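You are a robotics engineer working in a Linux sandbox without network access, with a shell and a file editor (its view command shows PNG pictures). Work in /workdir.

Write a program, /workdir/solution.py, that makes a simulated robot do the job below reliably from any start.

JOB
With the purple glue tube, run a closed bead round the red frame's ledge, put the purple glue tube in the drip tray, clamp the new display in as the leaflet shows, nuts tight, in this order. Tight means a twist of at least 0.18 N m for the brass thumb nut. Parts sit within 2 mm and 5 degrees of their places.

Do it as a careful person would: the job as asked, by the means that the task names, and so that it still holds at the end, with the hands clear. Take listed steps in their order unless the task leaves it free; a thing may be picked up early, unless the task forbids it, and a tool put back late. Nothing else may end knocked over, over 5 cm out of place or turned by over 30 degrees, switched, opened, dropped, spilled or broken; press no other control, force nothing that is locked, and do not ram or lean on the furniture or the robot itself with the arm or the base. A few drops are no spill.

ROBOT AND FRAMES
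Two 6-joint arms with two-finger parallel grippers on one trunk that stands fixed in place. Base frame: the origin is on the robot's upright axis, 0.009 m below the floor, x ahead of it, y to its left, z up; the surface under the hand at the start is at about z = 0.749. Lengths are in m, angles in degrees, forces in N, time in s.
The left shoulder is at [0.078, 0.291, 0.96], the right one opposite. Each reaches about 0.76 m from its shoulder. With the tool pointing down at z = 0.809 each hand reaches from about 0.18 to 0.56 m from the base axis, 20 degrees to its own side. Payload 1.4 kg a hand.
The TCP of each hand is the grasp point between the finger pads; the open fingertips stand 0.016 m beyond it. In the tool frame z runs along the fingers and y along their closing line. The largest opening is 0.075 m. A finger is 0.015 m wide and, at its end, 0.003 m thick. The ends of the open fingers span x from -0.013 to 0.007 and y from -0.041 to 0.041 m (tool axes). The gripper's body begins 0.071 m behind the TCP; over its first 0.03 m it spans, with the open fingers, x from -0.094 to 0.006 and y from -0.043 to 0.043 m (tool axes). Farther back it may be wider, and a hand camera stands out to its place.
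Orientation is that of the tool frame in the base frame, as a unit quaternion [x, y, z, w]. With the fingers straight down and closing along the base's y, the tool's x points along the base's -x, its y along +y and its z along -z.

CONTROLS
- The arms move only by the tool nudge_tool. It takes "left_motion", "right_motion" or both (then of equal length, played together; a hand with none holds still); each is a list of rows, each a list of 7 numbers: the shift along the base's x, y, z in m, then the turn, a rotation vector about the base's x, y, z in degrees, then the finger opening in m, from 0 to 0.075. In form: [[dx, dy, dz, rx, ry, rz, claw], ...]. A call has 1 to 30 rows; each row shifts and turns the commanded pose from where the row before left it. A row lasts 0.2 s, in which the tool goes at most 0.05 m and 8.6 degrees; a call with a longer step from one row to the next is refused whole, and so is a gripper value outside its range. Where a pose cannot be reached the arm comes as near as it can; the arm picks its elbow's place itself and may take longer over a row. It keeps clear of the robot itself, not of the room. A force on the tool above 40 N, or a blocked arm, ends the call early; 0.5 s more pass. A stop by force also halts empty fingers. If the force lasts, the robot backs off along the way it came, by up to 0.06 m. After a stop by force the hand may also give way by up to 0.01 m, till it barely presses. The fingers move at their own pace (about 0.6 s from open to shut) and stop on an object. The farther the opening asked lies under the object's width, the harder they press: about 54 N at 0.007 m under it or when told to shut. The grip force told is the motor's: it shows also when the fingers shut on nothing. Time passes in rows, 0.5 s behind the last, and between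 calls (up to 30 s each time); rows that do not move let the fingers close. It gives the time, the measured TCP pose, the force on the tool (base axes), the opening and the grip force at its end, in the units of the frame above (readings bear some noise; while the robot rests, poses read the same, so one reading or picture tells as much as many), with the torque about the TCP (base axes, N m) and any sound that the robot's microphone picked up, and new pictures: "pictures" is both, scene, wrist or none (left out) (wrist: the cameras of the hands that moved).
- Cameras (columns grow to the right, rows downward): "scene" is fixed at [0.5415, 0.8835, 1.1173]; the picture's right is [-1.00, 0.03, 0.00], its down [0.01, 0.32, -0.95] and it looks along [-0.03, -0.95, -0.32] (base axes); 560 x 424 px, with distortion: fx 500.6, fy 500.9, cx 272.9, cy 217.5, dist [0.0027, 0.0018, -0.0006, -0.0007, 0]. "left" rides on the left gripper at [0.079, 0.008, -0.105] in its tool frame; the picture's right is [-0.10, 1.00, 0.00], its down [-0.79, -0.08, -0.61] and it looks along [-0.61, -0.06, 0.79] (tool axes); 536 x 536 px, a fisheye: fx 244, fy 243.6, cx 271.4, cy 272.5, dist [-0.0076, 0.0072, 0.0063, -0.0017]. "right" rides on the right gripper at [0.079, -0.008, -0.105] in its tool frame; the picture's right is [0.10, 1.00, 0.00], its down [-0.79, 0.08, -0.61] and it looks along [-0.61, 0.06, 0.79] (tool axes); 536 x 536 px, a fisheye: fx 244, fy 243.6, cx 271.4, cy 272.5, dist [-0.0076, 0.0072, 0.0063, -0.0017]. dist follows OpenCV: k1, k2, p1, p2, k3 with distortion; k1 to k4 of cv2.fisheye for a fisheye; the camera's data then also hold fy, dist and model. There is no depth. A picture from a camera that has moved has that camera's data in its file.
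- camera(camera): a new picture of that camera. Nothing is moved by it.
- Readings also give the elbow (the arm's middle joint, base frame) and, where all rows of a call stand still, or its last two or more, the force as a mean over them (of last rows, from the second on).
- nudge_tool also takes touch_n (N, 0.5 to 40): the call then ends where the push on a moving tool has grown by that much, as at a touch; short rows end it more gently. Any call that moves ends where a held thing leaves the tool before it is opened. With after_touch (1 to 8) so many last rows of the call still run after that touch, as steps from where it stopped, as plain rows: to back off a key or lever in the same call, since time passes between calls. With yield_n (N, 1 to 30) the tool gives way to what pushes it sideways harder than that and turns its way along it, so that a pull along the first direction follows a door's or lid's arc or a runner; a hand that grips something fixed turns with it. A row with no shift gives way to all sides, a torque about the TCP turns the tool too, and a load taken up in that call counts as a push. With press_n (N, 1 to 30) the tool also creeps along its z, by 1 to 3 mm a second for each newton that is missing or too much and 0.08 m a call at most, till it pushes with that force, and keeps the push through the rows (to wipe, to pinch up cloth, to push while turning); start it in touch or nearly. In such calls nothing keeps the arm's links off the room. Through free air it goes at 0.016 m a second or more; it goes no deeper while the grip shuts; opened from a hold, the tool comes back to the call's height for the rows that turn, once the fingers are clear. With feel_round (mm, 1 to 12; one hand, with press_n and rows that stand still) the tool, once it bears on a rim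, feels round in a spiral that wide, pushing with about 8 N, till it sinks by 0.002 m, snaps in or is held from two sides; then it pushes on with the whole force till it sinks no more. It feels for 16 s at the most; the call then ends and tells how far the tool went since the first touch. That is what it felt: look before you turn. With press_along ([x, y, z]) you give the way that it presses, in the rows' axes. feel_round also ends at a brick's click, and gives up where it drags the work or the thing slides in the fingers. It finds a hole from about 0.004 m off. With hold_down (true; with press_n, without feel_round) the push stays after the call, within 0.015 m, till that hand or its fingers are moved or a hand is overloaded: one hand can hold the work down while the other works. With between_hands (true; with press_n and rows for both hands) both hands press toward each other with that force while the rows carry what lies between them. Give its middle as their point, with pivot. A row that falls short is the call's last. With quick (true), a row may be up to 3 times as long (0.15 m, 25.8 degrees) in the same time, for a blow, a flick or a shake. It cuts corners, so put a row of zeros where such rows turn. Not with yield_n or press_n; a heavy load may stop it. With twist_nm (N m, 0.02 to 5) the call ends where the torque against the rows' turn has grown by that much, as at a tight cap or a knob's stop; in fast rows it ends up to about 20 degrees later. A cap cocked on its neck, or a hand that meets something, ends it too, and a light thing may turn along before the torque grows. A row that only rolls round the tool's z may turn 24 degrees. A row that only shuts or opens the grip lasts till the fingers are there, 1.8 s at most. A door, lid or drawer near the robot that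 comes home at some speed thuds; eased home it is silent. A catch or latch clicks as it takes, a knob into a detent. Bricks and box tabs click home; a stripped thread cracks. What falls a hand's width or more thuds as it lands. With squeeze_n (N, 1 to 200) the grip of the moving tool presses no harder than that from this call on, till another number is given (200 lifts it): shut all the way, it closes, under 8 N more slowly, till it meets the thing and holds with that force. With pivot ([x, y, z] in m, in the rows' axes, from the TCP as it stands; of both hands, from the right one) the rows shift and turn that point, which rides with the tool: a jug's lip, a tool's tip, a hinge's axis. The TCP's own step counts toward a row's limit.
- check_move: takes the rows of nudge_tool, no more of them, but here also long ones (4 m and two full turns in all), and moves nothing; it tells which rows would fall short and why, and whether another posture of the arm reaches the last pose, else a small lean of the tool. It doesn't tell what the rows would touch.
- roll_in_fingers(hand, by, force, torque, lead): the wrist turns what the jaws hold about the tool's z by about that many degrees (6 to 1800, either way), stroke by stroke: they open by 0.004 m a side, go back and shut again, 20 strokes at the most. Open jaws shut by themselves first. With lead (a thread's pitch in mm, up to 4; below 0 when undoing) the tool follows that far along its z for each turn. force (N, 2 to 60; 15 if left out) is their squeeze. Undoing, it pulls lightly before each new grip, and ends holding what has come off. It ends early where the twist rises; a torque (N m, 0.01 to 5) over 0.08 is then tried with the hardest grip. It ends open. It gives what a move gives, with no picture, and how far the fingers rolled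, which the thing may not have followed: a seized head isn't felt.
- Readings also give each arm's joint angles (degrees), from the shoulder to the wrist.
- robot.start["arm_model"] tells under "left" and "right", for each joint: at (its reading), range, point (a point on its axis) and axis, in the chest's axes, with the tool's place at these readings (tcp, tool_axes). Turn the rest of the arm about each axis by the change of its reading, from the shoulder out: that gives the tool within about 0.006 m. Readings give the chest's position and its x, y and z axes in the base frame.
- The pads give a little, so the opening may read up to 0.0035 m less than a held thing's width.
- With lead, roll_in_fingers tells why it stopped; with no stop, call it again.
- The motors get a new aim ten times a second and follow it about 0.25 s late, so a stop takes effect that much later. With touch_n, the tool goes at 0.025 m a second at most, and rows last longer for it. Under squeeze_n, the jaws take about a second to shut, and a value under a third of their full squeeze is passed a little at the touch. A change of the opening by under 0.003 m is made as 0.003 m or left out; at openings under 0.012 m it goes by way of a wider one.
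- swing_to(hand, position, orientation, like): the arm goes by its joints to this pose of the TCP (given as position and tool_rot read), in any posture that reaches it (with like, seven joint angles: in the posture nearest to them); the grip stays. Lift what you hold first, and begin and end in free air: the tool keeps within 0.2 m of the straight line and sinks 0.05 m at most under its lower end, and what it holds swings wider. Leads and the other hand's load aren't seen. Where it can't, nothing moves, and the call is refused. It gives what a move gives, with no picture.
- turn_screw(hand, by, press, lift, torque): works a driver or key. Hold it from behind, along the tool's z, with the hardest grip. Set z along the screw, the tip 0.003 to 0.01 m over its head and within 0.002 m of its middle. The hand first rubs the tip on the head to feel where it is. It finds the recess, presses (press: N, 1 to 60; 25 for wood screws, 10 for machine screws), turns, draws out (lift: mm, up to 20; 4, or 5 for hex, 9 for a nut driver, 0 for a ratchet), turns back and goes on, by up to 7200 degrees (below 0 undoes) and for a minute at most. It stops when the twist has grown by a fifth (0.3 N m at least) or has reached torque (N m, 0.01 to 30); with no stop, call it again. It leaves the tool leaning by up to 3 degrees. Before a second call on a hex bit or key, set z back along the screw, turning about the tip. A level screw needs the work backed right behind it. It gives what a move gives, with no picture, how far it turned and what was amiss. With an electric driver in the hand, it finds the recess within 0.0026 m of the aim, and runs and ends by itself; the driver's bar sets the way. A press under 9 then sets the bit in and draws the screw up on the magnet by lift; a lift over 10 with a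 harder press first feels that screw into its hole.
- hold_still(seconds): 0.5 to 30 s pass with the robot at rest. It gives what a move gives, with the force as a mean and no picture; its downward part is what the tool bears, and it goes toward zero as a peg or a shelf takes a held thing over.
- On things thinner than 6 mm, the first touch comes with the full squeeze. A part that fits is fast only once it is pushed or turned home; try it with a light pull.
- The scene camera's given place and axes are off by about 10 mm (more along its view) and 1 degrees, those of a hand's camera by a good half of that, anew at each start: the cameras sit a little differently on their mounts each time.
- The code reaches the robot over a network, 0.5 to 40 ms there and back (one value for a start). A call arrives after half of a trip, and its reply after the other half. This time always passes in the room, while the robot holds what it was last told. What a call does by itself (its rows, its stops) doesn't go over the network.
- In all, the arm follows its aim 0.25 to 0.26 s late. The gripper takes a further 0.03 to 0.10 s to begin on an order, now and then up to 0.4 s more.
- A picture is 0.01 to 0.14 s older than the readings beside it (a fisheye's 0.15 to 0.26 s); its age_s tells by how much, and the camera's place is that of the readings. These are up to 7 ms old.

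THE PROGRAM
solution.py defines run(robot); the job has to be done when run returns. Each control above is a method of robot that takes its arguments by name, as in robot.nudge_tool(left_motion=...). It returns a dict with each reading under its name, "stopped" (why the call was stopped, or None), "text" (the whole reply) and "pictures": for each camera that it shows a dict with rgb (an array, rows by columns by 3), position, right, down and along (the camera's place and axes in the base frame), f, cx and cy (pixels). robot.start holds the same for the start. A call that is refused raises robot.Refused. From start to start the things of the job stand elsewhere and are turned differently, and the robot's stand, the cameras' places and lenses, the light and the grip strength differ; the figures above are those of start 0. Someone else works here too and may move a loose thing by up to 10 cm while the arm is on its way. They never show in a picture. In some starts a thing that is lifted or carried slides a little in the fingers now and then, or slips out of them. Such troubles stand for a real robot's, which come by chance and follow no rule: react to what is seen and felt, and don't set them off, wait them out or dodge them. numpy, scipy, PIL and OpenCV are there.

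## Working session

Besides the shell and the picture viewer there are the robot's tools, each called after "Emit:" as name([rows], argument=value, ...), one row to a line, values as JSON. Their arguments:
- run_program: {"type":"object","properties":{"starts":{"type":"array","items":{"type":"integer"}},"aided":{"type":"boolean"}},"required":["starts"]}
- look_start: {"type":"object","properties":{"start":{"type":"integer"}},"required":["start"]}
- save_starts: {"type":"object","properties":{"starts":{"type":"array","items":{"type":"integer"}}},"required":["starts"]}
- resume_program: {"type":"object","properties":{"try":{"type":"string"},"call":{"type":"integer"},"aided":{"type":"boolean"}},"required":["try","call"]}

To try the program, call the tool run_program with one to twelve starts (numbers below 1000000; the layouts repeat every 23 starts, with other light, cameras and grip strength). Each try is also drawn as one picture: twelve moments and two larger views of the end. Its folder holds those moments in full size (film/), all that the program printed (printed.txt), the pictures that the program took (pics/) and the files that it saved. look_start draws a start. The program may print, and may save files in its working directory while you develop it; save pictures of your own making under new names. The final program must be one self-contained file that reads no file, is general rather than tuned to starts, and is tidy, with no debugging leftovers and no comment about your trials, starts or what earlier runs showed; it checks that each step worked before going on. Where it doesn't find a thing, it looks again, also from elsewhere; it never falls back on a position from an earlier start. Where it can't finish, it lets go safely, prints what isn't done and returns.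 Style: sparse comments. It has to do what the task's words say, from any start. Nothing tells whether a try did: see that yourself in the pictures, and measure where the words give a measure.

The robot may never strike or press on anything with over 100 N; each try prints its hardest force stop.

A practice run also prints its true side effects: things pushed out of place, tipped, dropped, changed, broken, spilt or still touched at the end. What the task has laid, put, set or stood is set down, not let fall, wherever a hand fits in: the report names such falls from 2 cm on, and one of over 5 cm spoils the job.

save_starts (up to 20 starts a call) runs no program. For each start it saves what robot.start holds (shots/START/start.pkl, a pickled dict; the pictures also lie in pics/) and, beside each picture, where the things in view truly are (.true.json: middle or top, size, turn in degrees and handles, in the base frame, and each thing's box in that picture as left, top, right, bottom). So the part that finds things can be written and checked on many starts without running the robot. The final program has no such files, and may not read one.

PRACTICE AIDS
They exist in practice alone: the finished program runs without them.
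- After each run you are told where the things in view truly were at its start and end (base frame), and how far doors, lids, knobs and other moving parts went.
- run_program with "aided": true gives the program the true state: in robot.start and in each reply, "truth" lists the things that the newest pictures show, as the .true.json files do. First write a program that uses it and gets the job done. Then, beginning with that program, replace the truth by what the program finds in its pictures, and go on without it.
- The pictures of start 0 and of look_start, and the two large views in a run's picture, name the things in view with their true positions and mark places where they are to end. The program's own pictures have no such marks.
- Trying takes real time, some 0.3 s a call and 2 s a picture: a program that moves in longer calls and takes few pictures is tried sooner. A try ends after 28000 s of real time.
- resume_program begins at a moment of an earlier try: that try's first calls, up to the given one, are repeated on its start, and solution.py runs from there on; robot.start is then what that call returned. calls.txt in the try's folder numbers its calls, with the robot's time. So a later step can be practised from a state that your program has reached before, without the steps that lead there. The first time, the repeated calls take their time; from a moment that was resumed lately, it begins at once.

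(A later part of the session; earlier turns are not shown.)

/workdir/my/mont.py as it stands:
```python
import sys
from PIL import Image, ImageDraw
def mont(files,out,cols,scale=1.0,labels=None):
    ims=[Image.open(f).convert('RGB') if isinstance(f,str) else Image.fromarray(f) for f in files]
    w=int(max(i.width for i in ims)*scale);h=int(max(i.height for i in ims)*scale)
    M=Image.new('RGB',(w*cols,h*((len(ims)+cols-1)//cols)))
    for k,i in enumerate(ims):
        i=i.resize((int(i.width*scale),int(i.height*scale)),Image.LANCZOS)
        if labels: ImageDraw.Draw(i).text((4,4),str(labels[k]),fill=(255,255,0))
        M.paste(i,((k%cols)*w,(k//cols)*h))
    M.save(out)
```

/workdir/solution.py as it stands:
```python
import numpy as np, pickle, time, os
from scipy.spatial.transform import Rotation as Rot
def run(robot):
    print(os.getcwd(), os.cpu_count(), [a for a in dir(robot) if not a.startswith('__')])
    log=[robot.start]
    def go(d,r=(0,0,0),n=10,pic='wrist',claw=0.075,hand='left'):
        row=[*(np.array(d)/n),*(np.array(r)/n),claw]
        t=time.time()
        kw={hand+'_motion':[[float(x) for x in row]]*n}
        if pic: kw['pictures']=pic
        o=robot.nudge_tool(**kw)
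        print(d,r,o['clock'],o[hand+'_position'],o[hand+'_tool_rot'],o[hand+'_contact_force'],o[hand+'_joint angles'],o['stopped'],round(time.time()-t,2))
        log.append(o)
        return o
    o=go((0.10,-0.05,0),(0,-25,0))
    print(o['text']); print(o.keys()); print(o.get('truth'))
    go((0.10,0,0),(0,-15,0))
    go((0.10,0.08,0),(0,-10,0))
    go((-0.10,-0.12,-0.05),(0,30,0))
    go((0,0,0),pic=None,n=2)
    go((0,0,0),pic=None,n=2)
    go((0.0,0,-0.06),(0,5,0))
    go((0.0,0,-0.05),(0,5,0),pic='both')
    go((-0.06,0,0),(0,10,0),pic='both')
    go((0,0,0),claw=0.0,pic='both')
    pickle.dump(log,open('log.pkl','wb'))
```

View /workdir/my/m0.png

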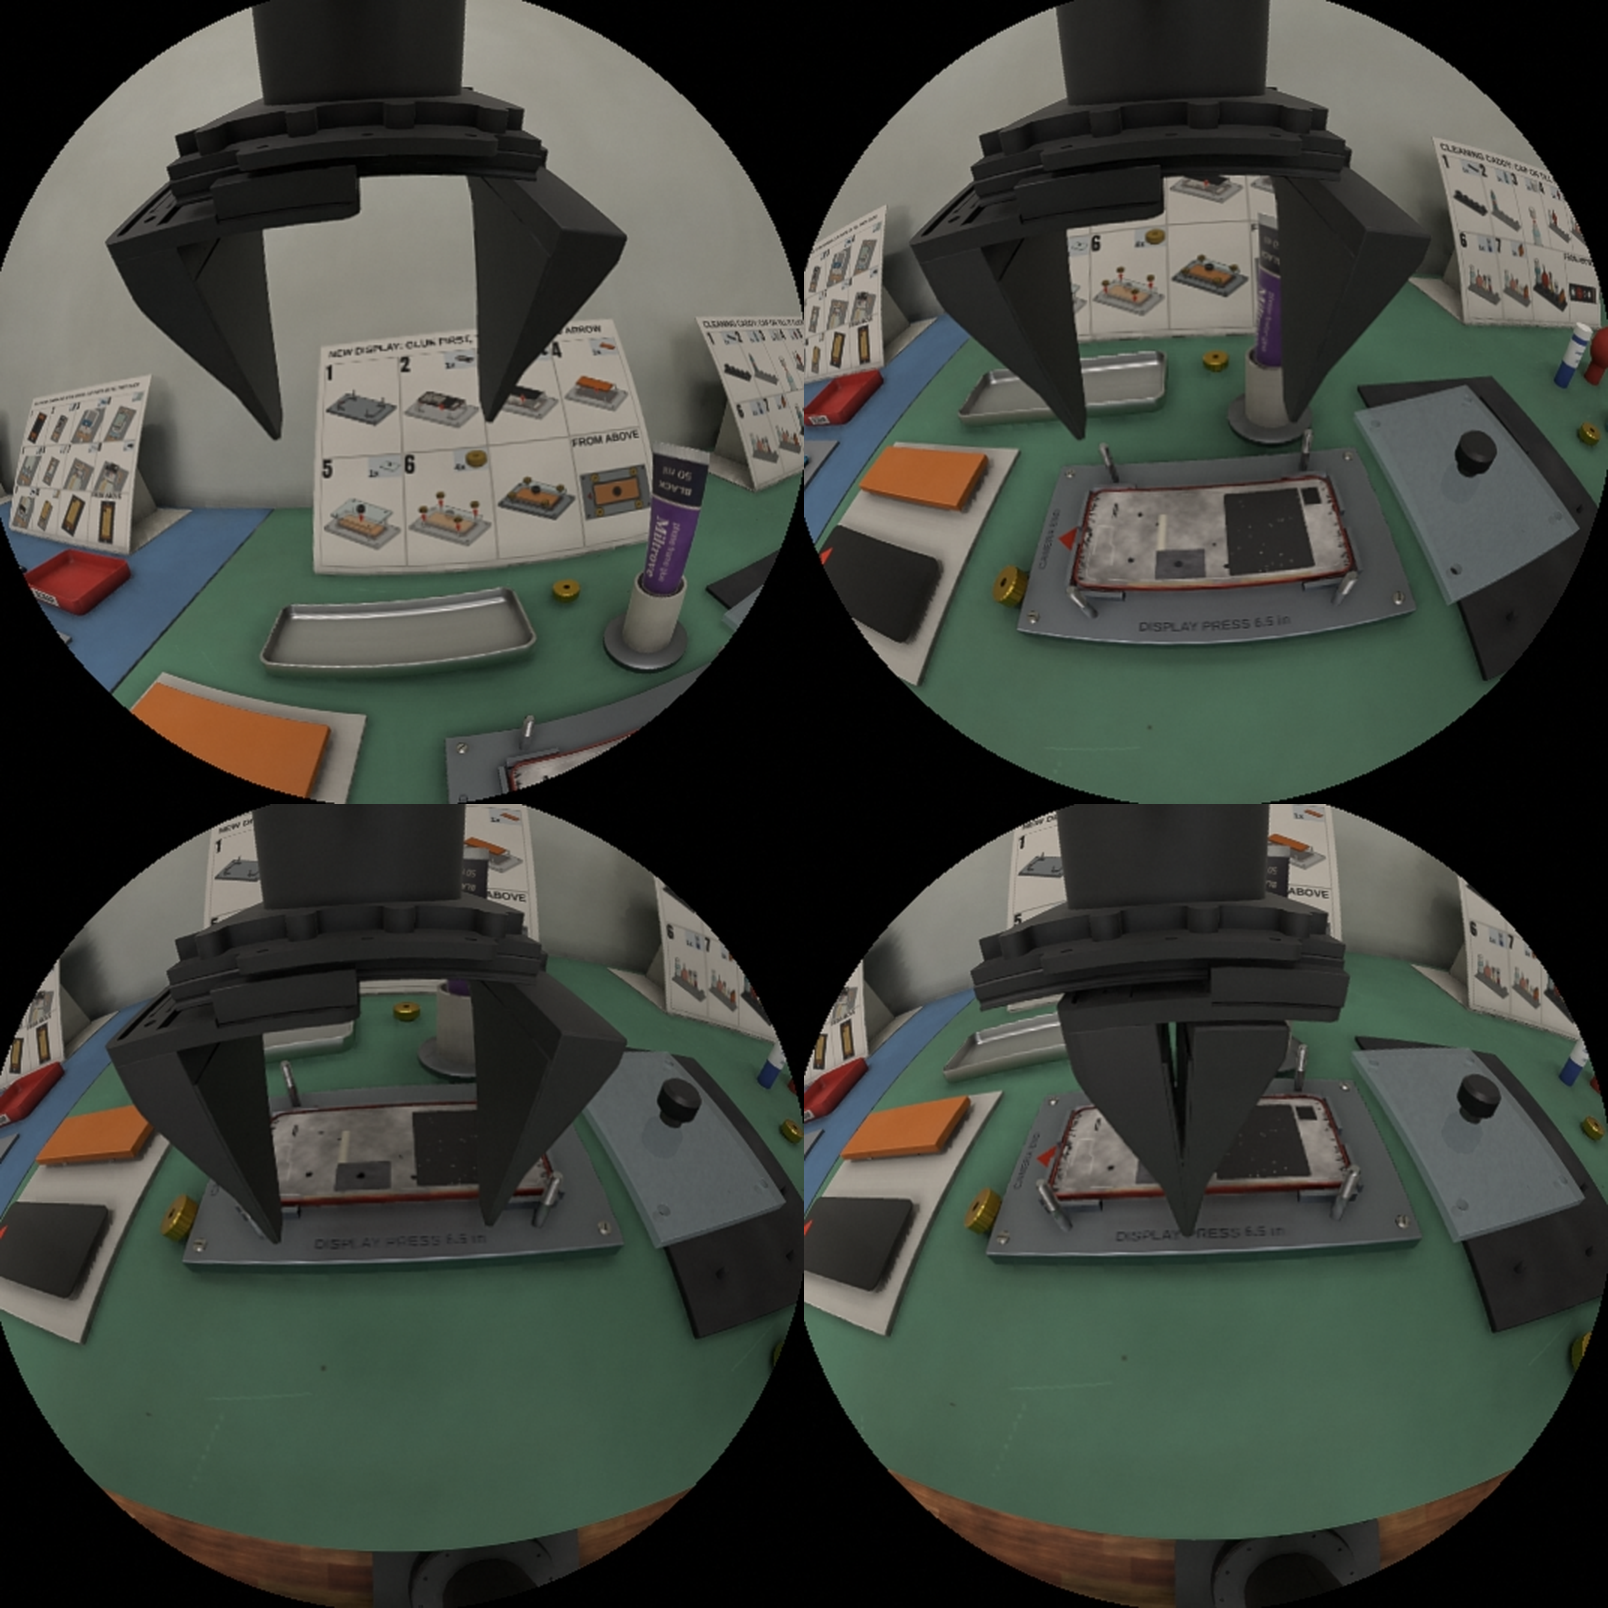

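View /workdir/my/m1.png

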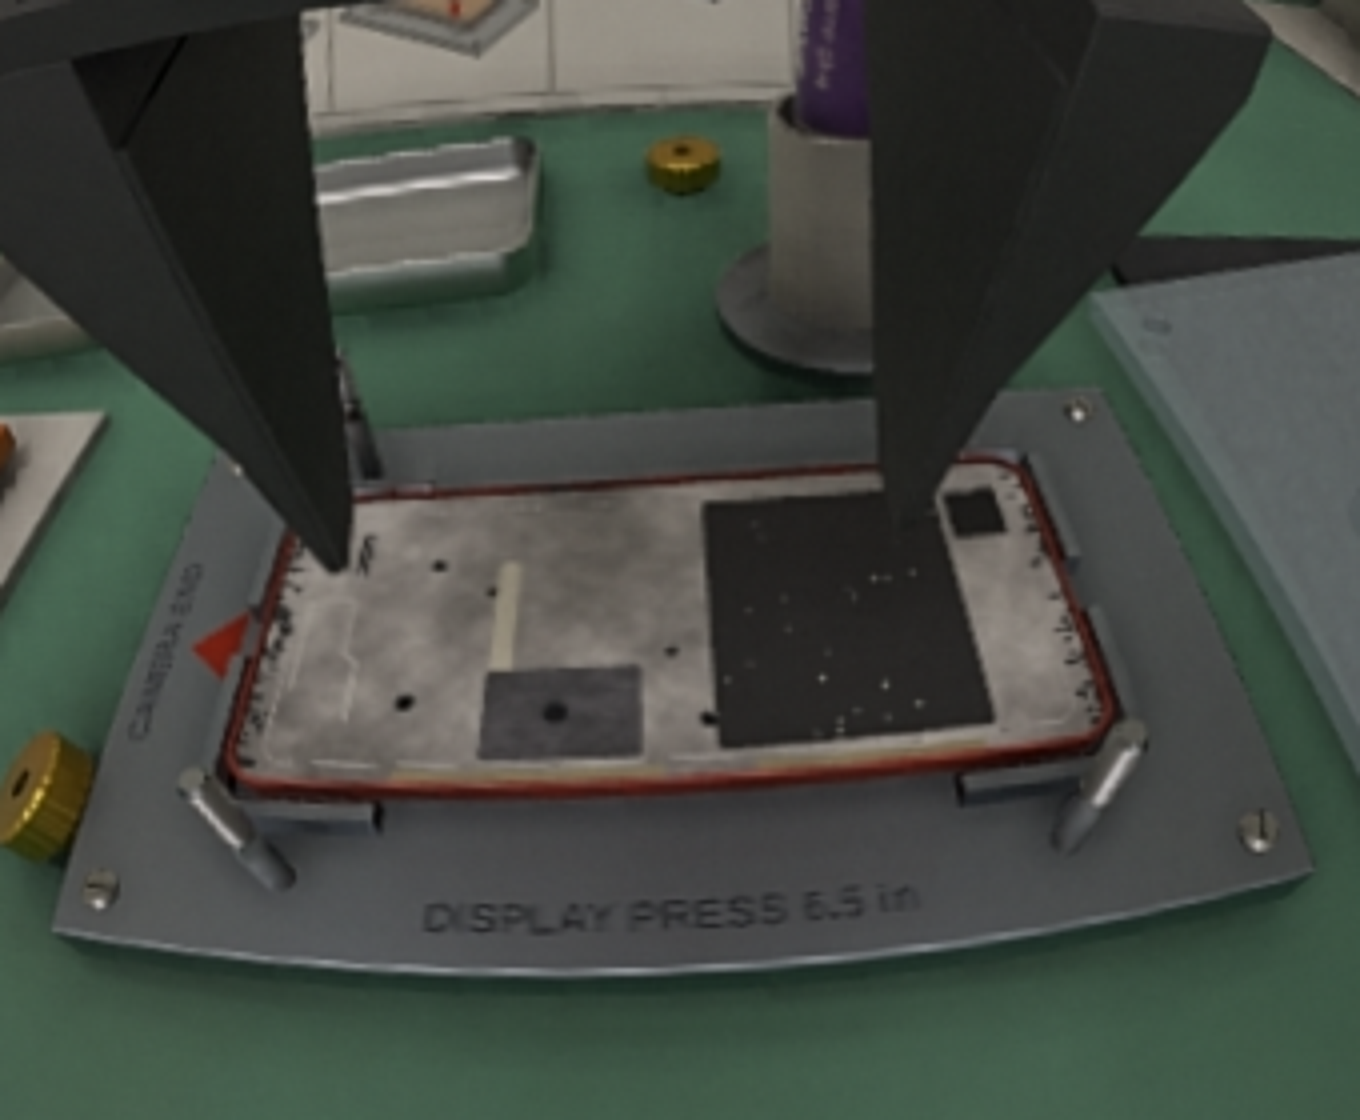

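```bash
cd /workdir && mkdir -p src && cat > src/kin.py <<'E'
import math

import cv2
import numpy as np
from scipy import ndimage
from scipy.optimize import least_squares
from scipy.spatial.transform import Rotation

rad, deg, norm = np.radians, np.degrees, np.linalg.norm
X, Y, Z = np.eye(3)


# ---------------------------------------------------------------- geometry

def rot(vector):
    return cv2.Rodrigues(np.asarray(vector, float))[0]


def rotvec(matrix):
    return Rotation.from_matrix(matrix[:3, :3]).as_rotvec()


def pose(position=(0, 0, 0), axes=None):
    T = np.eye(4)
    T[:3, 3] = position
    if axes is not None:
        T[:3, :3] = axes
    return T


def inv(T):
    return pose(-T[:3, :3].T @ T[:3, 3], T[:3, :3].T)


def apply(T, points):
    return np.asarray(points, float) @ T[:3, :3].T + T[:3, 3]


def unit(v):
    v = np.asarray(v, float)
    return v / norm(v, axis=-1, keepdims=True)


def wrap(angle, period=2 * np.pi):
    return (angle + period / 2) % period - period / 2


# -------------------------------------------------------------- kinematics

class Chain:
    """Closed-form kinematics of one arm: yaw, three pitches, wrist yaw, roll."""

    SHOULDER, UPPER, FORE, FORE_UP, WRIST, HAND, CRANK = 0.02, 0.264, 0.245, 0.06, 0.074, 0.1662, 0.044
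    TOOL = np.array([[0.0, 0, 1], [0, 1, 0], [-1, 0, 0]])
    LOW = rad([-140, -80, -86, -86, -86, -116])
    HIGH = rad([140, 112, 80, 86, 86, 116])

    def __init__(self, side, start):
        self.side = side
        self.sign = np.array([-1, 1, 1, 1, 1, -1] if side == "left" else [1, 1, 1, 1, -1, 1])
        points = start["arm_model"][side]["point"]
        self.foot = np.array([*points[0][:2], points[1][2]]) + start["chest position"]

    def joints(self, reply):
        told = np.delete(reply[self.side + "_joint angles"], 2) - [0, 0, 90, 0, 90, 0]
        return rad(told) * self.sign

    def links(self, q):
        R = rot(Z * q[0])
        shoulder = self.foot + R[:, 0] * self.SHOULDER
        R = R @ rot(Y * q[1])
        elbow = shoulder + R[:, 2] * self.UPPER
        R = R @ rot(Y * q[2])
        wrist = elbow + R @ [self.FORE, 0, self.FORE_UP]
        R = R @ rot(Y * q[3])
        knuckle = wrist + R[:, 0] * self.WRIST
        R = R @ rot(Z * q[4]) @ rot(X * q[5])
        return [shoulder, elbow, wrist, knuckle], pose(knuckle + R @ [self.HAND, 0, -self.CRANK], R @ self.TOOL)

    def forward(self, q):
        return self.links(q)[1]

    def inverse(self, T):
        w = T[:3, 3] - self.HAND * T[:3, 2] - self.CRANK * T[:3, 0] - self.foot
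        yaw = math.atan2(w[1], w[0])
        M = rot(-Z * yaw) @ T[:3, :3] @ self.TOOL.T
        pitch = math.atan2(-M[2, 0], M[0, 0])
        r = math.hypot(w[0], w[1]) - self.SHOULDER - self.WRIST * math.cos(pitch)
        h = w[2] + self.WRIST * math.sin(pitch)
        fore = math.hypot(self.FORE, self.FORE_UP)
        c = (r * r + h * h - self.UPPER ** 2 - fore ** 2) / (2 * self.UPPER * fore)
        if abs(c) > 1:
            return None
        bend = math.acos(c)
        lift = math.atan2(r, h) - math.atan2(fore * math.sin(bend), self.UPPER + fore * c)
        elbow = bend - math.atan2(self.FORE, self.FORE_UP)
        return np.array([yaw, lift, elbow, pitch - lift - elbow,
                         math.asin(np.clip(M[1, 0], -1, 1)), math.atan2(-M[1, 2], M[1, 1])])
E
cat > my/t1.py <<'E'
import pickle
exec(open('src/kin.py').read())
np.set_printoptions(precision=2,suppress=True,linewidth=150)
log=pickle.load(open('runs/003_start0/log.pkl','rb'))
for side in ['left','right']:
  c=Chain(side,log[0])
  for o in log[:(11 if side=='left' else 1)]:
    q=c.joints(o);T=c.forward(q)
    M=pose(o[side+'_position'],Rotation.from_quat(o[side+'_tool_rot']).as_matrix())
    print((T[:3,3]-M[:3,3])*1000,deg(rotvec(T@inv(M))),deg(c.inverse(M)-q),(c.links(q)[0][1]-o[side+'_elbow'])*1000)
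for i in range(6):
  o=pickle.load(open(f'shots/{i}/start.pkl','rb'))
  for side in ['left','right']:
    p=o['pictures'][side]
    m=o['arm_model'][side]
    M=pose(o[side+'_position'],np.array(m['tool_axes']).T)
    C=pose(p['position'],np.array([p['right'],p['down'],p['along']]).T)
    H=inv(M)@C
    print(side,H[:3,3]*1000,np.round(H[:3,:3].T.ravel()*100,2))
import sys; sys.path.insert(0,'my')
from mont import mont
from PIL import Image
f=lambda n,s: np.array(Image.open(f'shots/{n}/pics/000_{s}.png').convert('RGB'))[::-1,::-1][:330].copy()
mont([f(n,'left') for n in range(9)],'my/m0.png',3)
E
python3 my/t1.py
```

```text
[-0.25  0.29  0.07] [-0.02 -0.03 -0.04] [-0.02  0.11 -0.1   0.03  0.   -0.06] [ 0.15 -0.07  0.25]
[ 0.07  0.11 -0.07] [-0.05  0.04  0.  ] [-0.05 -0.   -0.01  0.01  0.08 -0.02] [0.5  0.19 0.09]
[0.29 0.38 0.36] [ 0.02 -0.03  0.11] [-0.04 -0.02  0.1  -0.08 -0.06  0.04] [-0.39  0.11  0.22]
[ 0.18 -0.45  0.9 ] [-0.06 -0.2   0.02] [ 0.05  0.1  -0.05  0.15 -0.04  0.05] [-0.16  0.21  0.53]
[-0.    0.46  0.15] [0.04 0.04 0.04] [-0.04 -0.01  0.06 -0.1  -0.02 -0.01] [-0.19 -0.27  0.32]
[0.1  0.22 0.06] [-0.   -0.02  0.01] [-0.03  0.02 -0.03  0.02 -0.   -0.02] [-0.15  0.54  0.22]
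[0.45 0.03 0.57] [-0.05 -0.1   0.01] [-0.03  0.02  0.07  0.02 -0.   -0.02] [-0.15  0.54  0.22]
[0.4  0.34 0.7 ] [-0.01 -0.    0.  ] [-0.06 -0.03  0.21 -0.16  0.03 -0.05] [ 0.28 -0.27  0.25]
[-0.15 -0.12  0.2 ] [-0.04  0.02 -0.06] [ 0.01  0.03 -0.02 -0.01  0.05 -0.05] [ 0.13 -0.4   0.29]
[0.26 0.33 0.25] [ 0.02 -0.02 -0.01] [-0.04  0.01  0.04 -0.04 -0.02 -0.05] [-0.16  0.15  0.55]
[0.51 0.32 0.48] [-0.05 -0.06  0.07] [-0.07  0.04  0.04 -0.01  0.02 -0.  ] [-0.16  0.15  0.55]
[0.1  0.44 0.5 ] [ 0.08 -0.02  0.01] [-0.02 -0.02  0.14 -0.05 -0.04 -0.01] [-0.28 -0.28 -0.06]
left [  80.52    6.8  -104.92] [ -9.8   99.52  -0.09 -78.67  -7.8  -61.23 -60.94  -5.92  79.06]
right [  79.54   -7.74 -105.05] [  9.73  99.52  -0.13 -78.69   7.62 -61.24 -60.94   6.05  79.06]
left [  80.36    6.66 -105.05] [ -9.91  99.51   0.06 -78.78  -7.81 -61.11 -60.78  -6.1   79.17]
right [  79.63   -7.89 -105.39] [  9.59  99.53   0.05 -78.79   7.62 -61.13 -60.84   5.82  79.15]
left [  80.7     6.7  -105.02] [ -9.79  99.52   0.02 -78.68  -7.74 -61.24 -60.94  -6.01  79.05]
right [  79.65   -7.9  -105.28] [  9.74  99.53   0.01 -78.7    7.7  -61.21 -60.92   5.94  79.08]
left [  80.49    6.41 -104.85] [ -9.84  99.51   0.11 -78.72  -7.71 -61.19 -60.89  -6.11  79.1 ]
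right [  79.53   -7.72 -105.21] [  9.64  99.53   0.1  -78.76   7.69 -61.15 -60.88   5.83  79.13]
left [  80.26    6.64 -104.96] [ -9.87  99.51   0.03 -78.68  -7.77 -61.24 -60.94  -6.06  79.07]
right [  79.76   -7.85 -105.44] [  9.63  99.54   0.05 -78.7    7.65 -61.21 -60.93   5.86  79.07]
left [  80.36    6.66 -104.91] [ -9.73  99.53   0.11 -78.72  -7.63 -61.19 -60.9   -6.05  79.09]
right [  79.53   -7.9  -105.33] [  9.79  99.53   0.12 -78.73   7.81 -61.17 -60.88   5.89  79.11]
```

View /workdir/my/m0.png

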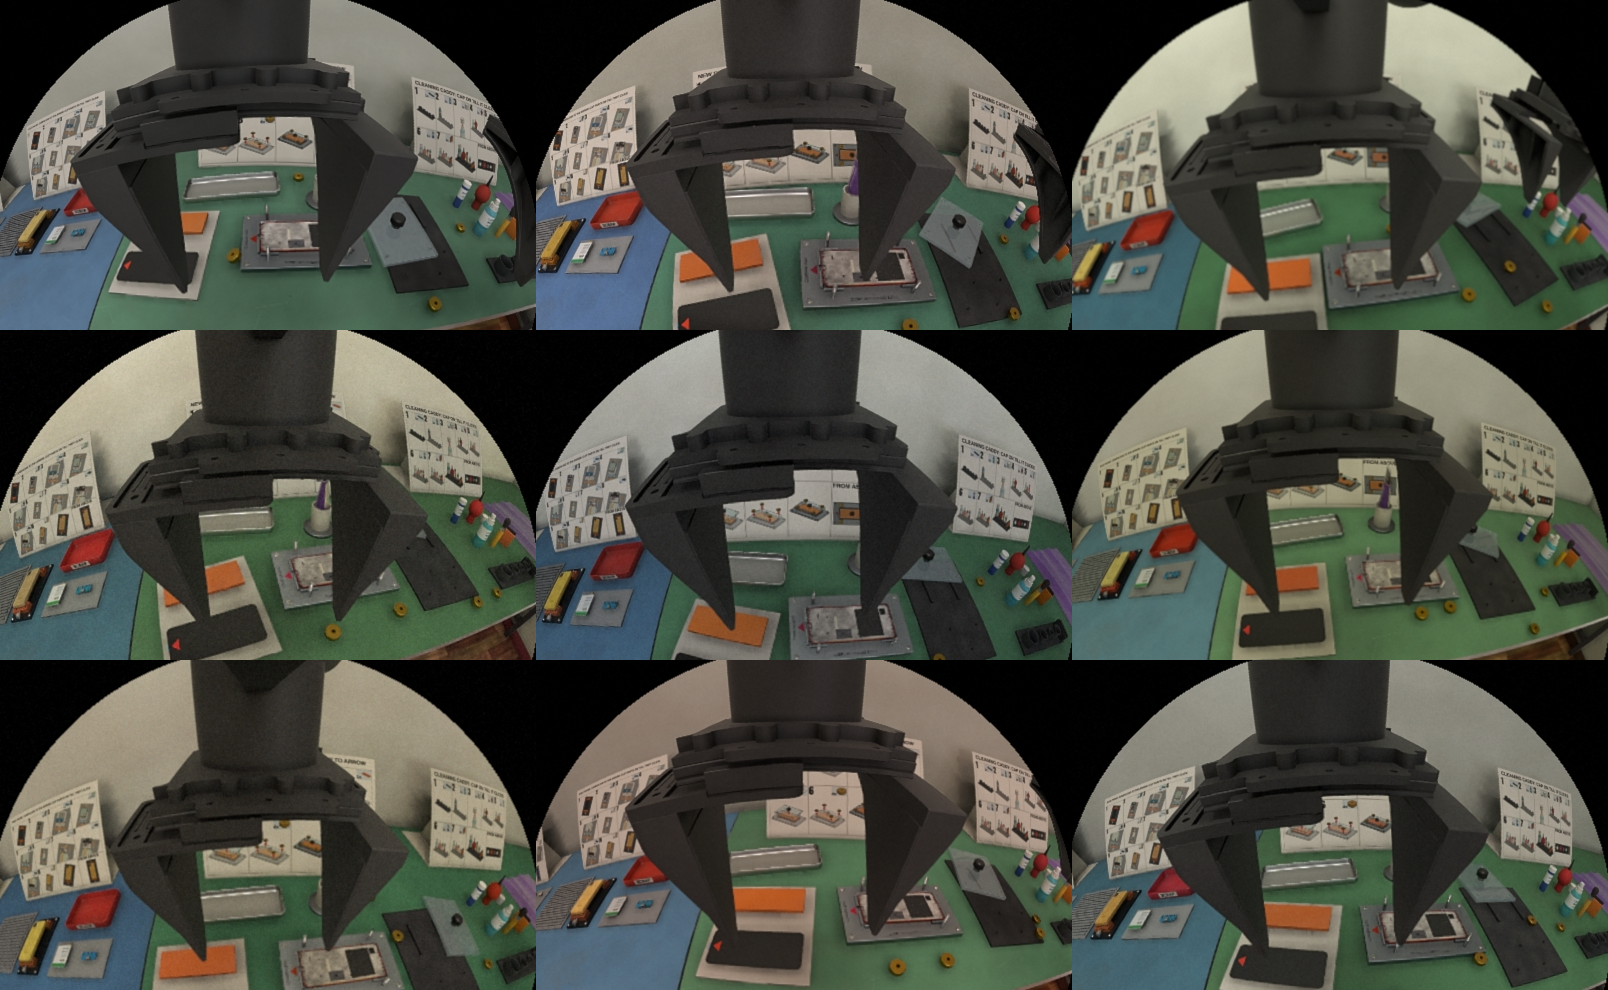

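```bash
cd /workdir && cat > my/e1.py <<'E'

import pickle
class A:
    def __init__(s,robot,side):
        s.r=robot;s.side=side;s.c=Chain(side,robot.start)
        o=robot.start
        s.cmd=pose(o[side+'_position'],np.array(o['arm_model'][side]['tool_axes']).T)
        s.cmd[:3,:3]=rot(rotvec(s.cmd))
        s.claw=0.075;s.log=[]
    def send(s,Ts,tag=None,**kw):
        rows=[]
        for T in Ts:
            rows.append([float(x) for x in [*(T[:3,3]-s.cmd[:3,3]),*deg(rotvec(T@inv(s.cmd))),s.claw]]);s.cmd=T
        o=s.r.nudge_tool(**{s.side+'_motion':rows},**kw)
        s.log.append((tag,s.cmd,o))
        if o['stopped']: print(tag,o['stopped'])
        return o
    def goq(s,q,n,**kw):
        q0=s.c.inverse(s.cmd)
        return s.send([s.c.forward(q0+(q-q0)*(k+1)/n) for k in range(n)],**kw)
DOWN=np.array([[-1.,0,0],[0,1,0],[0,0,-1]])
def run(robot):
    a=A(robot,'left')
    q=a.c.inverse(pose((0.45,0.15,0.88),rot(Z*rad(-20))@rot(-Y*rad(15))@DOWN))
    a.goq(q,15,tag='go')
    for j in range(6):
        st=rad([0.15,0.15,0.15,0.4,0.4,0.4][j])
        for sg,n in [(1,10),(-1,14),(1,4)]:
            for k in range(n):
                q=q.copy();q[j]+=sg*st
                a.goq(q,1,tag=('step',j))
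    for k in range(4): a.goq(q,5,tag='still')
    rng=np.random.default_rng(0)
    for k in range(30):
        qq=q+rad(rng.uniform(-1,1,6)*[8,3,3,8,10,20])
        a.goq(qq,8,tag='rnd');a.goq(qq,1,tag='still');a.goq(qq,5,tag='still')
    pickle.dump((robot.start,a.log),open('log.pkl','wb'))
E
cat src/kin.py my/e1.py > solution.py
```

```text
(no output)
```

Emit:
run_program(starts=[3,5])

```text
start 3: the program ran to its end; ended at 264 s after 263 calls; force stops 0; side effects: none; picture: runs/004_start3/film.png
truly, at the start (base frame, m): purple glue tube middle [0.665, 0.082, 0.837], turned -24.0 degrees; red frame middle [0.531, 0.088, 0.763], turned -177.0 degrees; drip top [0.713, 0.29, 0.752], turned -96.0 degrees; new display middle [0.428, 0.31, 0.761], turned -168.0 degrees; rubber press pad middle [0.531, 0.332, 0.765], turned -78.0 degrees; clear press plate middle [0.692, -0.13, 0.774], turned -16.0 degrees; brass thumb nut middle [0.407, 0.129, 0.755], turned -9.0 degrees; brass thumb nut middle [0.407, -0.213, 0.755], turned -142.0 degrees; brass thumb nut middle [0.426, -0.004, 0.755], turned 71.0 degrees; brass thumb nut middle [0.418, -0.307, 0.755], turned -141.0 degrees; cleaning caddy middle [0.465, -0.46, 0.765], turned -87.0 degrees; display rest middle [0.477, 0.321, 0.754], turned -78.0 degrees; yellow lens brush middle [0.575, -0.456, 0.8], turned -87.0 degrees; teal mister middle [0.582, -0.375, 0.802], turned -87.0 degrees; orange squeegee middle [0.588, -0.53, 0.779], turned -67.0 degrees; glue stand middle [0.665, 0.082, 0.779], turned -114.0 degrees
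truly, at the end (base frame, m): purple glue tube middle [0.665, 0.082, 0.837], turned -24.0 degrees; red frame middle [0.531, 0.088, 0.763], turned -177.0 degrees; drip top [0.713, 0.29, 0.752], turned -96.0 degrees; new display middle [0.428, 0.31, 0.761], turned -168.0 degrees; rubber press pad middle [0.531, 0.332, 0.765], turned -78.0 degrees; clear press plate middle [0.692, -0.13, 0.774], turned -16.0 degrees; brass thumb nut middle [0.407, 0.129, 0.755], turned -9.0 degrees; brass thumb nut middle [0.407, -0.213, 0.755], turned -142.0 degrees; brass thumb nut middle [0.426, -0.004, 0.755], turned 71.0 degrees; brass thumb nut middle [0.418, -0.307, 0.755], turned -141.0 degrees; display rest middle [0.477, 0.321, 0.754], turned -78.0 degrees; cleaning caddy middle [0.465, -0.46, 0.765], turned -87.0 degrees; glue stand middle [0.665, 0.082, 0.779], turned -114.0 degrees; drip tray middle [0.713, 0.29, 0.757], turned -96.0 degrees; yellow lens brush middle [0.575, -0.456, 0.8], turned -87.0 degrees; teal mister middle [0.582, -0.375, 0.802], turned -87.0 degrees

start 5: the program ran to its end; ended at 266 s after 263 calls; force stops 0; side effects: none; picture: runs/004_start5/film.png
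truly, at the start (base frame, m): purple glue tube middle [0.708, 0.135, 0.828], turned -2.0 degrees; red frame middle [0.524, 0.125, 0.754], turned -178.0 degrees; drip top [0.682, 0.348, 0.743], turned -82.0 degrees; new display middle [0.414, 0.364, 0.752], turned -177.0 degrees; rubber press pad middle [0.519, 0.369, 0.756], turned -87.0 degrees; clear press plate middle [0.661, -0.105, 0.767], turned -121.0 degrees; brass thumb nut middle [0.43, 0.107, 0.746], turned 158.0 degrees; brass thumb nut middle [0.439, 0.043, 0.746], turned 52.0 degrees; brass thumb nut middle [0.365, -0.161, 0.746], turned 171.0 degrees; brass thumb nut middle [0.46, -0.269, 0.746], turned 162.0 degrees; cleaning caddy middle [0.453, -0.422, 0.756], turned -88.0 degrees; yellow lens brush middle [0.563, -0.419, 0.791], turned -88.0 degrees; teal mister middle [0.57, -0.338, 0.793], turned -88.0 degrees; display rest middle [0.464, 0.367, 0.745], turned -87.0 degrees; orange squeegee middle [0.575, -0.493, 0.77], turned -68.0 degrees; red dust blower middle [0.672, -0.405, 0.798], turned -88.0 degrees
truly, at the end (base frame, m): purple glue tube middle [0.708, 0.135, 0.828], turned -2.0 degrees; red frame middle [0.524, 0.125, 0.754], turned -178.0 degrees; drip top [0.682, 0.348, 0.743], turned -82.0 degrees; new display middle [0.414, 0.364, 0.752], turned -177.0 degrees; rubber press pad middle [0.519, 0.369, 0.756], turned -87.0 degrees; clear press plate middle [0.661, -0.105, 0.767], turned -121.0 degrees; brass thumb nut middle [0.43, 0.107, 0.746], turned 158.0 degrees; brass thumb nut middle [0.439, 0.043, 0.746], turned 52.0 degrees; brass thumb nut middle [0.365, -0.161, 0.746], turned 171.0 degrees; brass thumb nut middle [0.46, -0.269, 0.746], turned 162.0 degrees; display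 rest middle [0.464, 0.367, 0.745], turned -87.0 degrees; cleaning caddy middle [0.453, -0.422, 0.756], turned -88.0 degrees; drip tray middle [0.682, 0.348, 0.748], turned -82.0 degrees; glue stand middle [0.708, 0.135, 0.77], turned -92.0 degrees; yellow lens brush middle [0.563, -0.419, 0.791], turned -88.0 degrees; teal mister middle [0.57, -0.338, 0.793], turned -88.0 degrees
```

```bash
cd /workdir; ls runs; python3 -c "import matplotlib; print(matplotlib.__version__)"; python3 -c "import torch"; python3 -c "import mujoco"; python3 -c "import numba"; which gcc g++
```

```text
003_start0
004_start3
004_start5Traceback (most recent call last):
  File "<string>", line 1, in <module>
    import matplotlib; print(matplotlib.__version__)
    ^^^^^^^^^^^^^^^^^
ModuleNotFoundError: No module named 'matplotlib'
Traceback (most recent call last):
  File "<string>", line 1, in <module>
    import torch
ModuleNotFoundError: No module named 'torch'
Traceback (most recent call last):
  File "<string>", line 1, in <module>
    import numba
ModuleNotFoundError: No module named 'numba'
which: no gcc in (/usr/local/sbin:/usr/local/bin:/usr/sbin:/usr/bin:/sbin:/bin)
which: no g++ in (/usr/local/sbin:/usr/local/bin:/usr/sbin:/usr/bin:/sbin:/bin)
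```

```bash
cd /workdir && cat > my/plot.py <<'E'
import numpy as np, cv2
COL=[(200,0,0),(0,140,0),(0,0,220),(200,120,0),(150,0,170),(0,150,160),(90,90,90)]
def panel(series,title='',w=520,h=340,equal=False,line=True):
    im=np.full((h,w,3),255,np.uint8)
    xs=np.concatenate([np.ravel(s[0]) for s in series]);ys=np.concatenate([np.ravel(s[1]) for s in series])
    x0,x1,y0,y1=np.nanmin(xs),np.nanmax(xs),np.nanmin(ys),np.nanmax(ys)
    x1+=1e-9;y1+=1e-9
    sx=(w-70)/(x1-x0);sy=(h-50)/(y1-y0)
    if equal: sx=sy=min(sx,sy)
    P=lambda x,y:(int(55+(x-x0)*sx),int(h-25-(y-y0)*sy))
    def ticks(a,b):
        st=10**np.floor(np.log10((b-a)/4));
        for m in(1,2,5,10):
            if (b-a)/(st*m)<=8: st*=m;break
        return np.arange(np.ceil(a/st)*st,b,st)
    for t in ticks(x0,x1): cv2.line(im,P(t,y0),P(t,y1),(225,225,225));cv2.putText(im,'%.4g'%round(t,6),(P(t,y0)[0]-10,h-8),0,0.38,(0,0,0))
    for t in ticks(y0,y1): cv2.line(im,P(x0,t),P(x1,t),(225,225,225));cv2.putText(im,'%.4g'%round(t,6),(3,P(x0,t)[1]+4),0,0.38,(0,0,0))
    for k,s in enumerate(series):
        pts=[P(a,b) for a,b in zip(s[0],s[1]) if np.isfinite(a+b)]
        for i,p in enumerate(pts):
            cv2.circle(im,p,2,COL[k%7],-1)
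            if i and line: cv2.line(im,pts[i-1],p,COL[k%7],1,cv2.LINE_AA)
    cv2.putText(im,title,(60,15),0,0.5,(0,0,0))
    return im
def save(panels,out,cols=3):
    while len(panels)%cols: panels.append(np.full_like(panels[0],255))
    cv2.imwrite(out,np.vstack([np.hstack(panels[i:i+cols]) for i in range(0,len(panels),cols)])[...,::-1])
E
cat > my/t2.py <<'E'
import pickle,sys
sys.path.insert(0,'my')
from plot import *
exec(open('src/kin.py').read())
np.set_printoptions(precision=2,suppress=True,linewidth=170)
P=[];S=[[] for _ in range(6)];S2=[[] for _ in range(6)]
for r in ['004_start3','004_start5']:
    st,log=pickle.load(open(f'runs/{r}/log.pkl','rb'))
    c=Chain('left',st)
    for j in range(6):
        L=[l for l in log if l[0]==('step',j)]
        qc=np.array([deg(c.inverse(l[1])) for l in L]);qm=np.array([deg(c.joints(l[2])) for l in L])
        S[j].append((qc[:,j],qm[:,j]))
    i0=[i for i,l in enumerate(log) if l[0]=='rnd']
    D=[]
    for i in i0:
        e=[deg(c.inverse(log[i+k][1])-c.joints(log[i+k][2])) for k in range(3)]
        dq=deg(c.inverse(log[i][1])-c.inverse(log[i-1][1]))
        D.append([dq]+e)
    D=np.array(D)
    for j in range(6): S2[j]+=[(D[:,0,j],D[:,1,j]),(D[:,0,j],D[:,3,j])]
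    for d in D[:6]: print(*d)
save([panel(S[j],f'j{j}') for j in range(6)]+[panel(S2[j],f'err vs step j{j}',line=False) for j in range(6)],'my/m0.png')
E
python3 my/t2.py
```

```text
[ 2.19 -1.38 -2.75 -7.74  6.27 16.51] [ 0.53 -1.26 -0.87 -1.35  0.84  1.29] [ 0.43 -1.26 -0.77 -1.05  0.44  0.59] [ 0.43 -1.26 -0.77 -0.95  0.44  0.59]
[ -0.49   2.76   3.02  14.7    0.05 -36.4 ] [ 0.15  1.3   0.45  1.45  0.49 -1.81] [ 0.15  1.1   0.35  0.55  0.49 -0.51] [ 0.15  1.1   0.35  0.55  0.49 -0.51]
[  4.01  -4.18   1.12 -12.15   0.95  21.55] [ 0.56 -1.47  0.87 -1.2   0.44  1.14] [ 0.56 -1.47  0.77 -1.    0.54  0.54] [ 0.56 -1.47  0.77 -1.    0.54  0.54]
[-8.92  2.33 -4.21 -0.82 -3.85  4.23] [-0.36  0.76 -0.94 -0.82 -0.81  0.77] [-0.26  0.76 -0.94 -0.82 -0.81  0.57] [-0.26  0.76 -0.94 -0.82 -0.81  0.57]
[ 5.05 -0.23  5.81 13.7   0.3   0.13] [ 0.39  0.43  0.67  1.08 -0.32  0.4 ] [ 0.39  0.43  0.47  0.48 -0.32  0.4 ] [ 0.39  0.43  0.47  0.38 -0.32  0.3 ]
[  1.17   0.03  -5.17  -4.15  -3.2  -13.61] [ 0.46  0.56 -0.9  -1.17 -0.72 -0.91] [ 0.46  0.56 -0.8  -1.07 -0.72 -0.41] [ 0.46  0.56 -0.8  -1.07 -0.72 -0.41]
[ 2.19 -1.38 -2.75 -7.74  6.27 16.51] [ 0.47 -1.63 -0.63 -1.4   0.33  0.72] [ 0.47 -1.63 -0.63 -1.1   0.43  0.52] [ 0.47 -1.63 -0.63 -1.1   0.43  0.52]
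[ -0.49   2.76   3.02  14.7    0.05 -36.4 ] [ 0.08  1.02  1.09  1.09  0.38 -1.88] [ 0.08  1.02  0.89  0.79  0.38 -0.58] [ 0.08  1.02  0.89  0.79  0.38 -0.48]
[  4.01  -4.18   1.12 -12.15   0.95  21.55] [ 0.29 -1.55  1.1  -1.36  0.53  0.57] [ 0.29 -1.45  0.9  -0.96  0.43  0.47] [ 0.29 -1.45  0.9  -0.96  0.43  0.47]
[-8.92  2.33 -4.21 -0.82 -3.85  4.23] [-0.33  0.68 -0.51 -1.08 -0.62  0.7 ] [-0.33  0.68 -0.51 -1.08 -0.62  0.6 ] [-0.33  0.68 -0.51 -1.08 -0.62  0.6 ]
[ 5.05 -0.23  5.81 13.7   0.3   0.13] [ 0.42  0.45  0.61  1.12 -0.22  0.53] [ 0.42  0.45  0.61  0.52 -0.22  0.53] [ 0.42  0.45  0.61  0.52 -0.22  0.53]
[  1.17   0.03  -5.17  -4.15  -3.2  -13.61] [ 0.39  0.48 -0.67 -1.23 -0.73 -1.08] [ 0.39  0.58 -0.67 -0.73 -0.53 -0.28] [ 0.39  0.58 -0.67 -0.73 -0.53 -0.28]
```

View /workdir/my/m0.png

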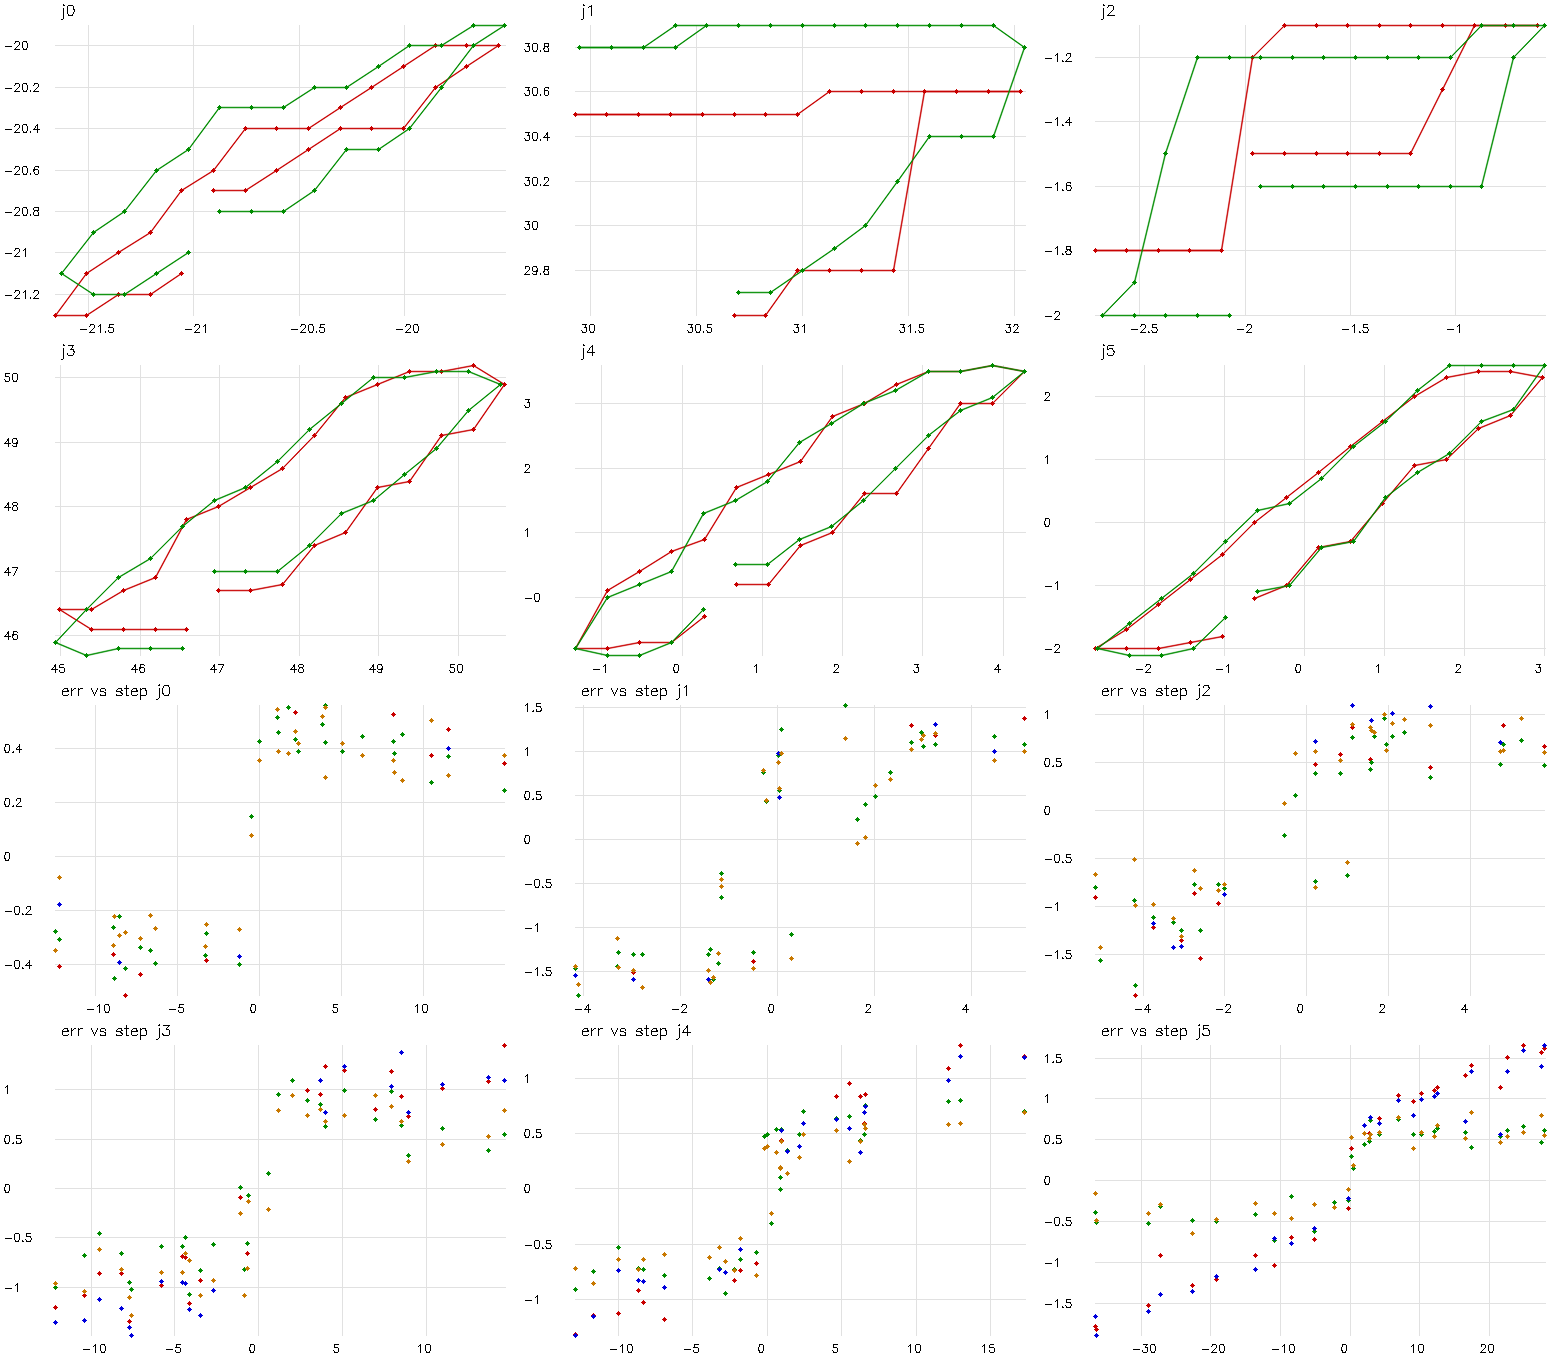

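```bash
cd /workdir && sed -n '1,/^DOWN/p' my/e1.py > my/ebase.py && cat > my/e2.py <<'E'
def run(robot):
    a=A(robot,'left')
    q=a.c.inverse(pose((0.45,0.15,0.86),rot(Z*rad(-20))@rot(-Y*rad(15))@DOWN))
    a.goq(q,15,tag='go')
    D=rad([0.45,-1.45,1.05,1.0,-0.7,0.55])
    rng=np.random.default_rng(0)
    for (a0,a1,n,hold) in [(1.6,0.6,12,1),(2.0,0.6,28,1),(1.5,0.7,28,1),(1.5,0.6,14,2),(2.6,1.0,20,1)]:
        for k in range(14):
            qq=q+rad(rng.uniform(-1,1,6)*[3,1.5,1.5,3,3,5])
            a.goq(qq,2,tag='rnd')
            Ts=[]
            for i in range(n):
                Ts+=[a.c.forward(qq+D*(-1)**i*(a0+(a1-a0)*i/(n-1)))]*hold
            a.send(Ts+[a.c.forward(qq)],tag=('dith',a0,a1,n,hold))
    for k in range(60):
        o=a.log[-1][2]
        qm=a.c.joints(o)
        amp=rng.uniform(0.8,2.8,6)*np.where(rng.random(6)<0.25,rng.choice([-1,1],6),np.sign(q-qm))
        a.send([a.c.forward(qm),a.c.forward(qm+abs(D)*amp*0.999),a.c.forward(qm)] if deg(norm(rotvec(a.c.forward(qm+abs(D)*amp)@inv(a.c.forward(qm)))))<8.5 and norm((a.c.forward(qm+abs(D)*amp)-a.c.forward(qm))[:3,3])<0.049 else [a.c.forward(qm)],tag=('pulse',amp))
    pickle.dump((robot.start,a.log),open('log.pkl','wb'))
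E
cat src/kin.py my/ebase.py my/e2.py > solution.py
```

```text
(no output)
```

Emit:
run_program(starts=[3])

```text
start 3: the program ran to its end; ended at 514 s after 201 calls; force stops 0; side effects: none; picture: runs/005_start3/film.png
truly, at the start (base frame, m): purple glue tube middle [0.665, 0.082, 0.837], turned -24.0 degrees; red frame middle [0.531, 0.088, 0.763], turned -177.0 degrees; drip top [0.713, 0.29, 0.752], turned -96.0 degrees; new display middle [0.428, 0.31, 0.761], turned -168.0 degrees; rubber press pad middle [0.531, 0.332, 0.765], turned -78.0 degrees; clear press plate middle [0.692, -0.13, 0.774], turned -16.0 degrees; brass thumb nut middle [0.407, 0.129, 0.755], turned -9.0 degrees; brass thumb nut middle [0.407, -0.213, 0.755], turned -142.0 degrees; brass thumb nut middle [0.426, -0.004, 0.755], turned 71.0 degrees; brass thumb nut middle [0.418, -0.307, 0.755], turned -141.0 degrees; cleaning caddy middle [0.465, -0.46, 0.765], turned -87.0 degrees; display rest middle [0.477, 0.321, 0.754], turned -78.0 degrees; yellow lens brush middle [0.575, -0.456, 0.8], turned -87.0 degrees; teal mister middle [0.582, -0.375, 0.802], turned -87.0 degrees; orange squeegee middle [0.588, -0.53, 0.779], turned -67.0 degrees; glue stand middle [0.665, 0.082, 0.779], turned -114.0 degrees
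truly, at the end (base frame, m): purple glue tube middle [0.665, 0.082, 0.837], turned -24.0 degrees; red frame middle [0.531, 0.088, 0.763], turned -177.0 degrees; drip top [0.713, 0.29, 0.752], turned -96.0 degrees; new display middle [0.428, 0.31, 0.761], turned -168.0 degrees; rubber press pad middle [0.531, 0.332, 0.765], turned -78.0 degrees; clear press plate middle [0.692, -0.13, 0.774], turned -16.0 degrees; brass thumb nut middle [0.407, 0.129, 0.755], turned -9.0 degrees; brass thumb nut middle [0.407, -0.213, 0.755], turned -142.0 degrees; brass thumb nut middle [0.426, -0.004, 0.755], turned 71.0 degrees; brass thumb nut middle [0.418, -0.307, 0.755], turned -141.0 degrees; display rest middle [0.477, 0.321, 0.754], turned -78.0 degrees; glue stand middle [0.665, 0.082, 0.779], turned -114.0 degrees; cleaning caddy middle [0.465, -0.46, 0.765], turned -87.0 degrees; drip tray middle [0.713, 0.29, 0.757], turned -96.0 degrees; clamp rest middle [0.557, -0.146, 0.754], turned -87.0 degrees; yellow lens brush middle [0.575, -0.456, 0.8], turned -87.0 degrees
```

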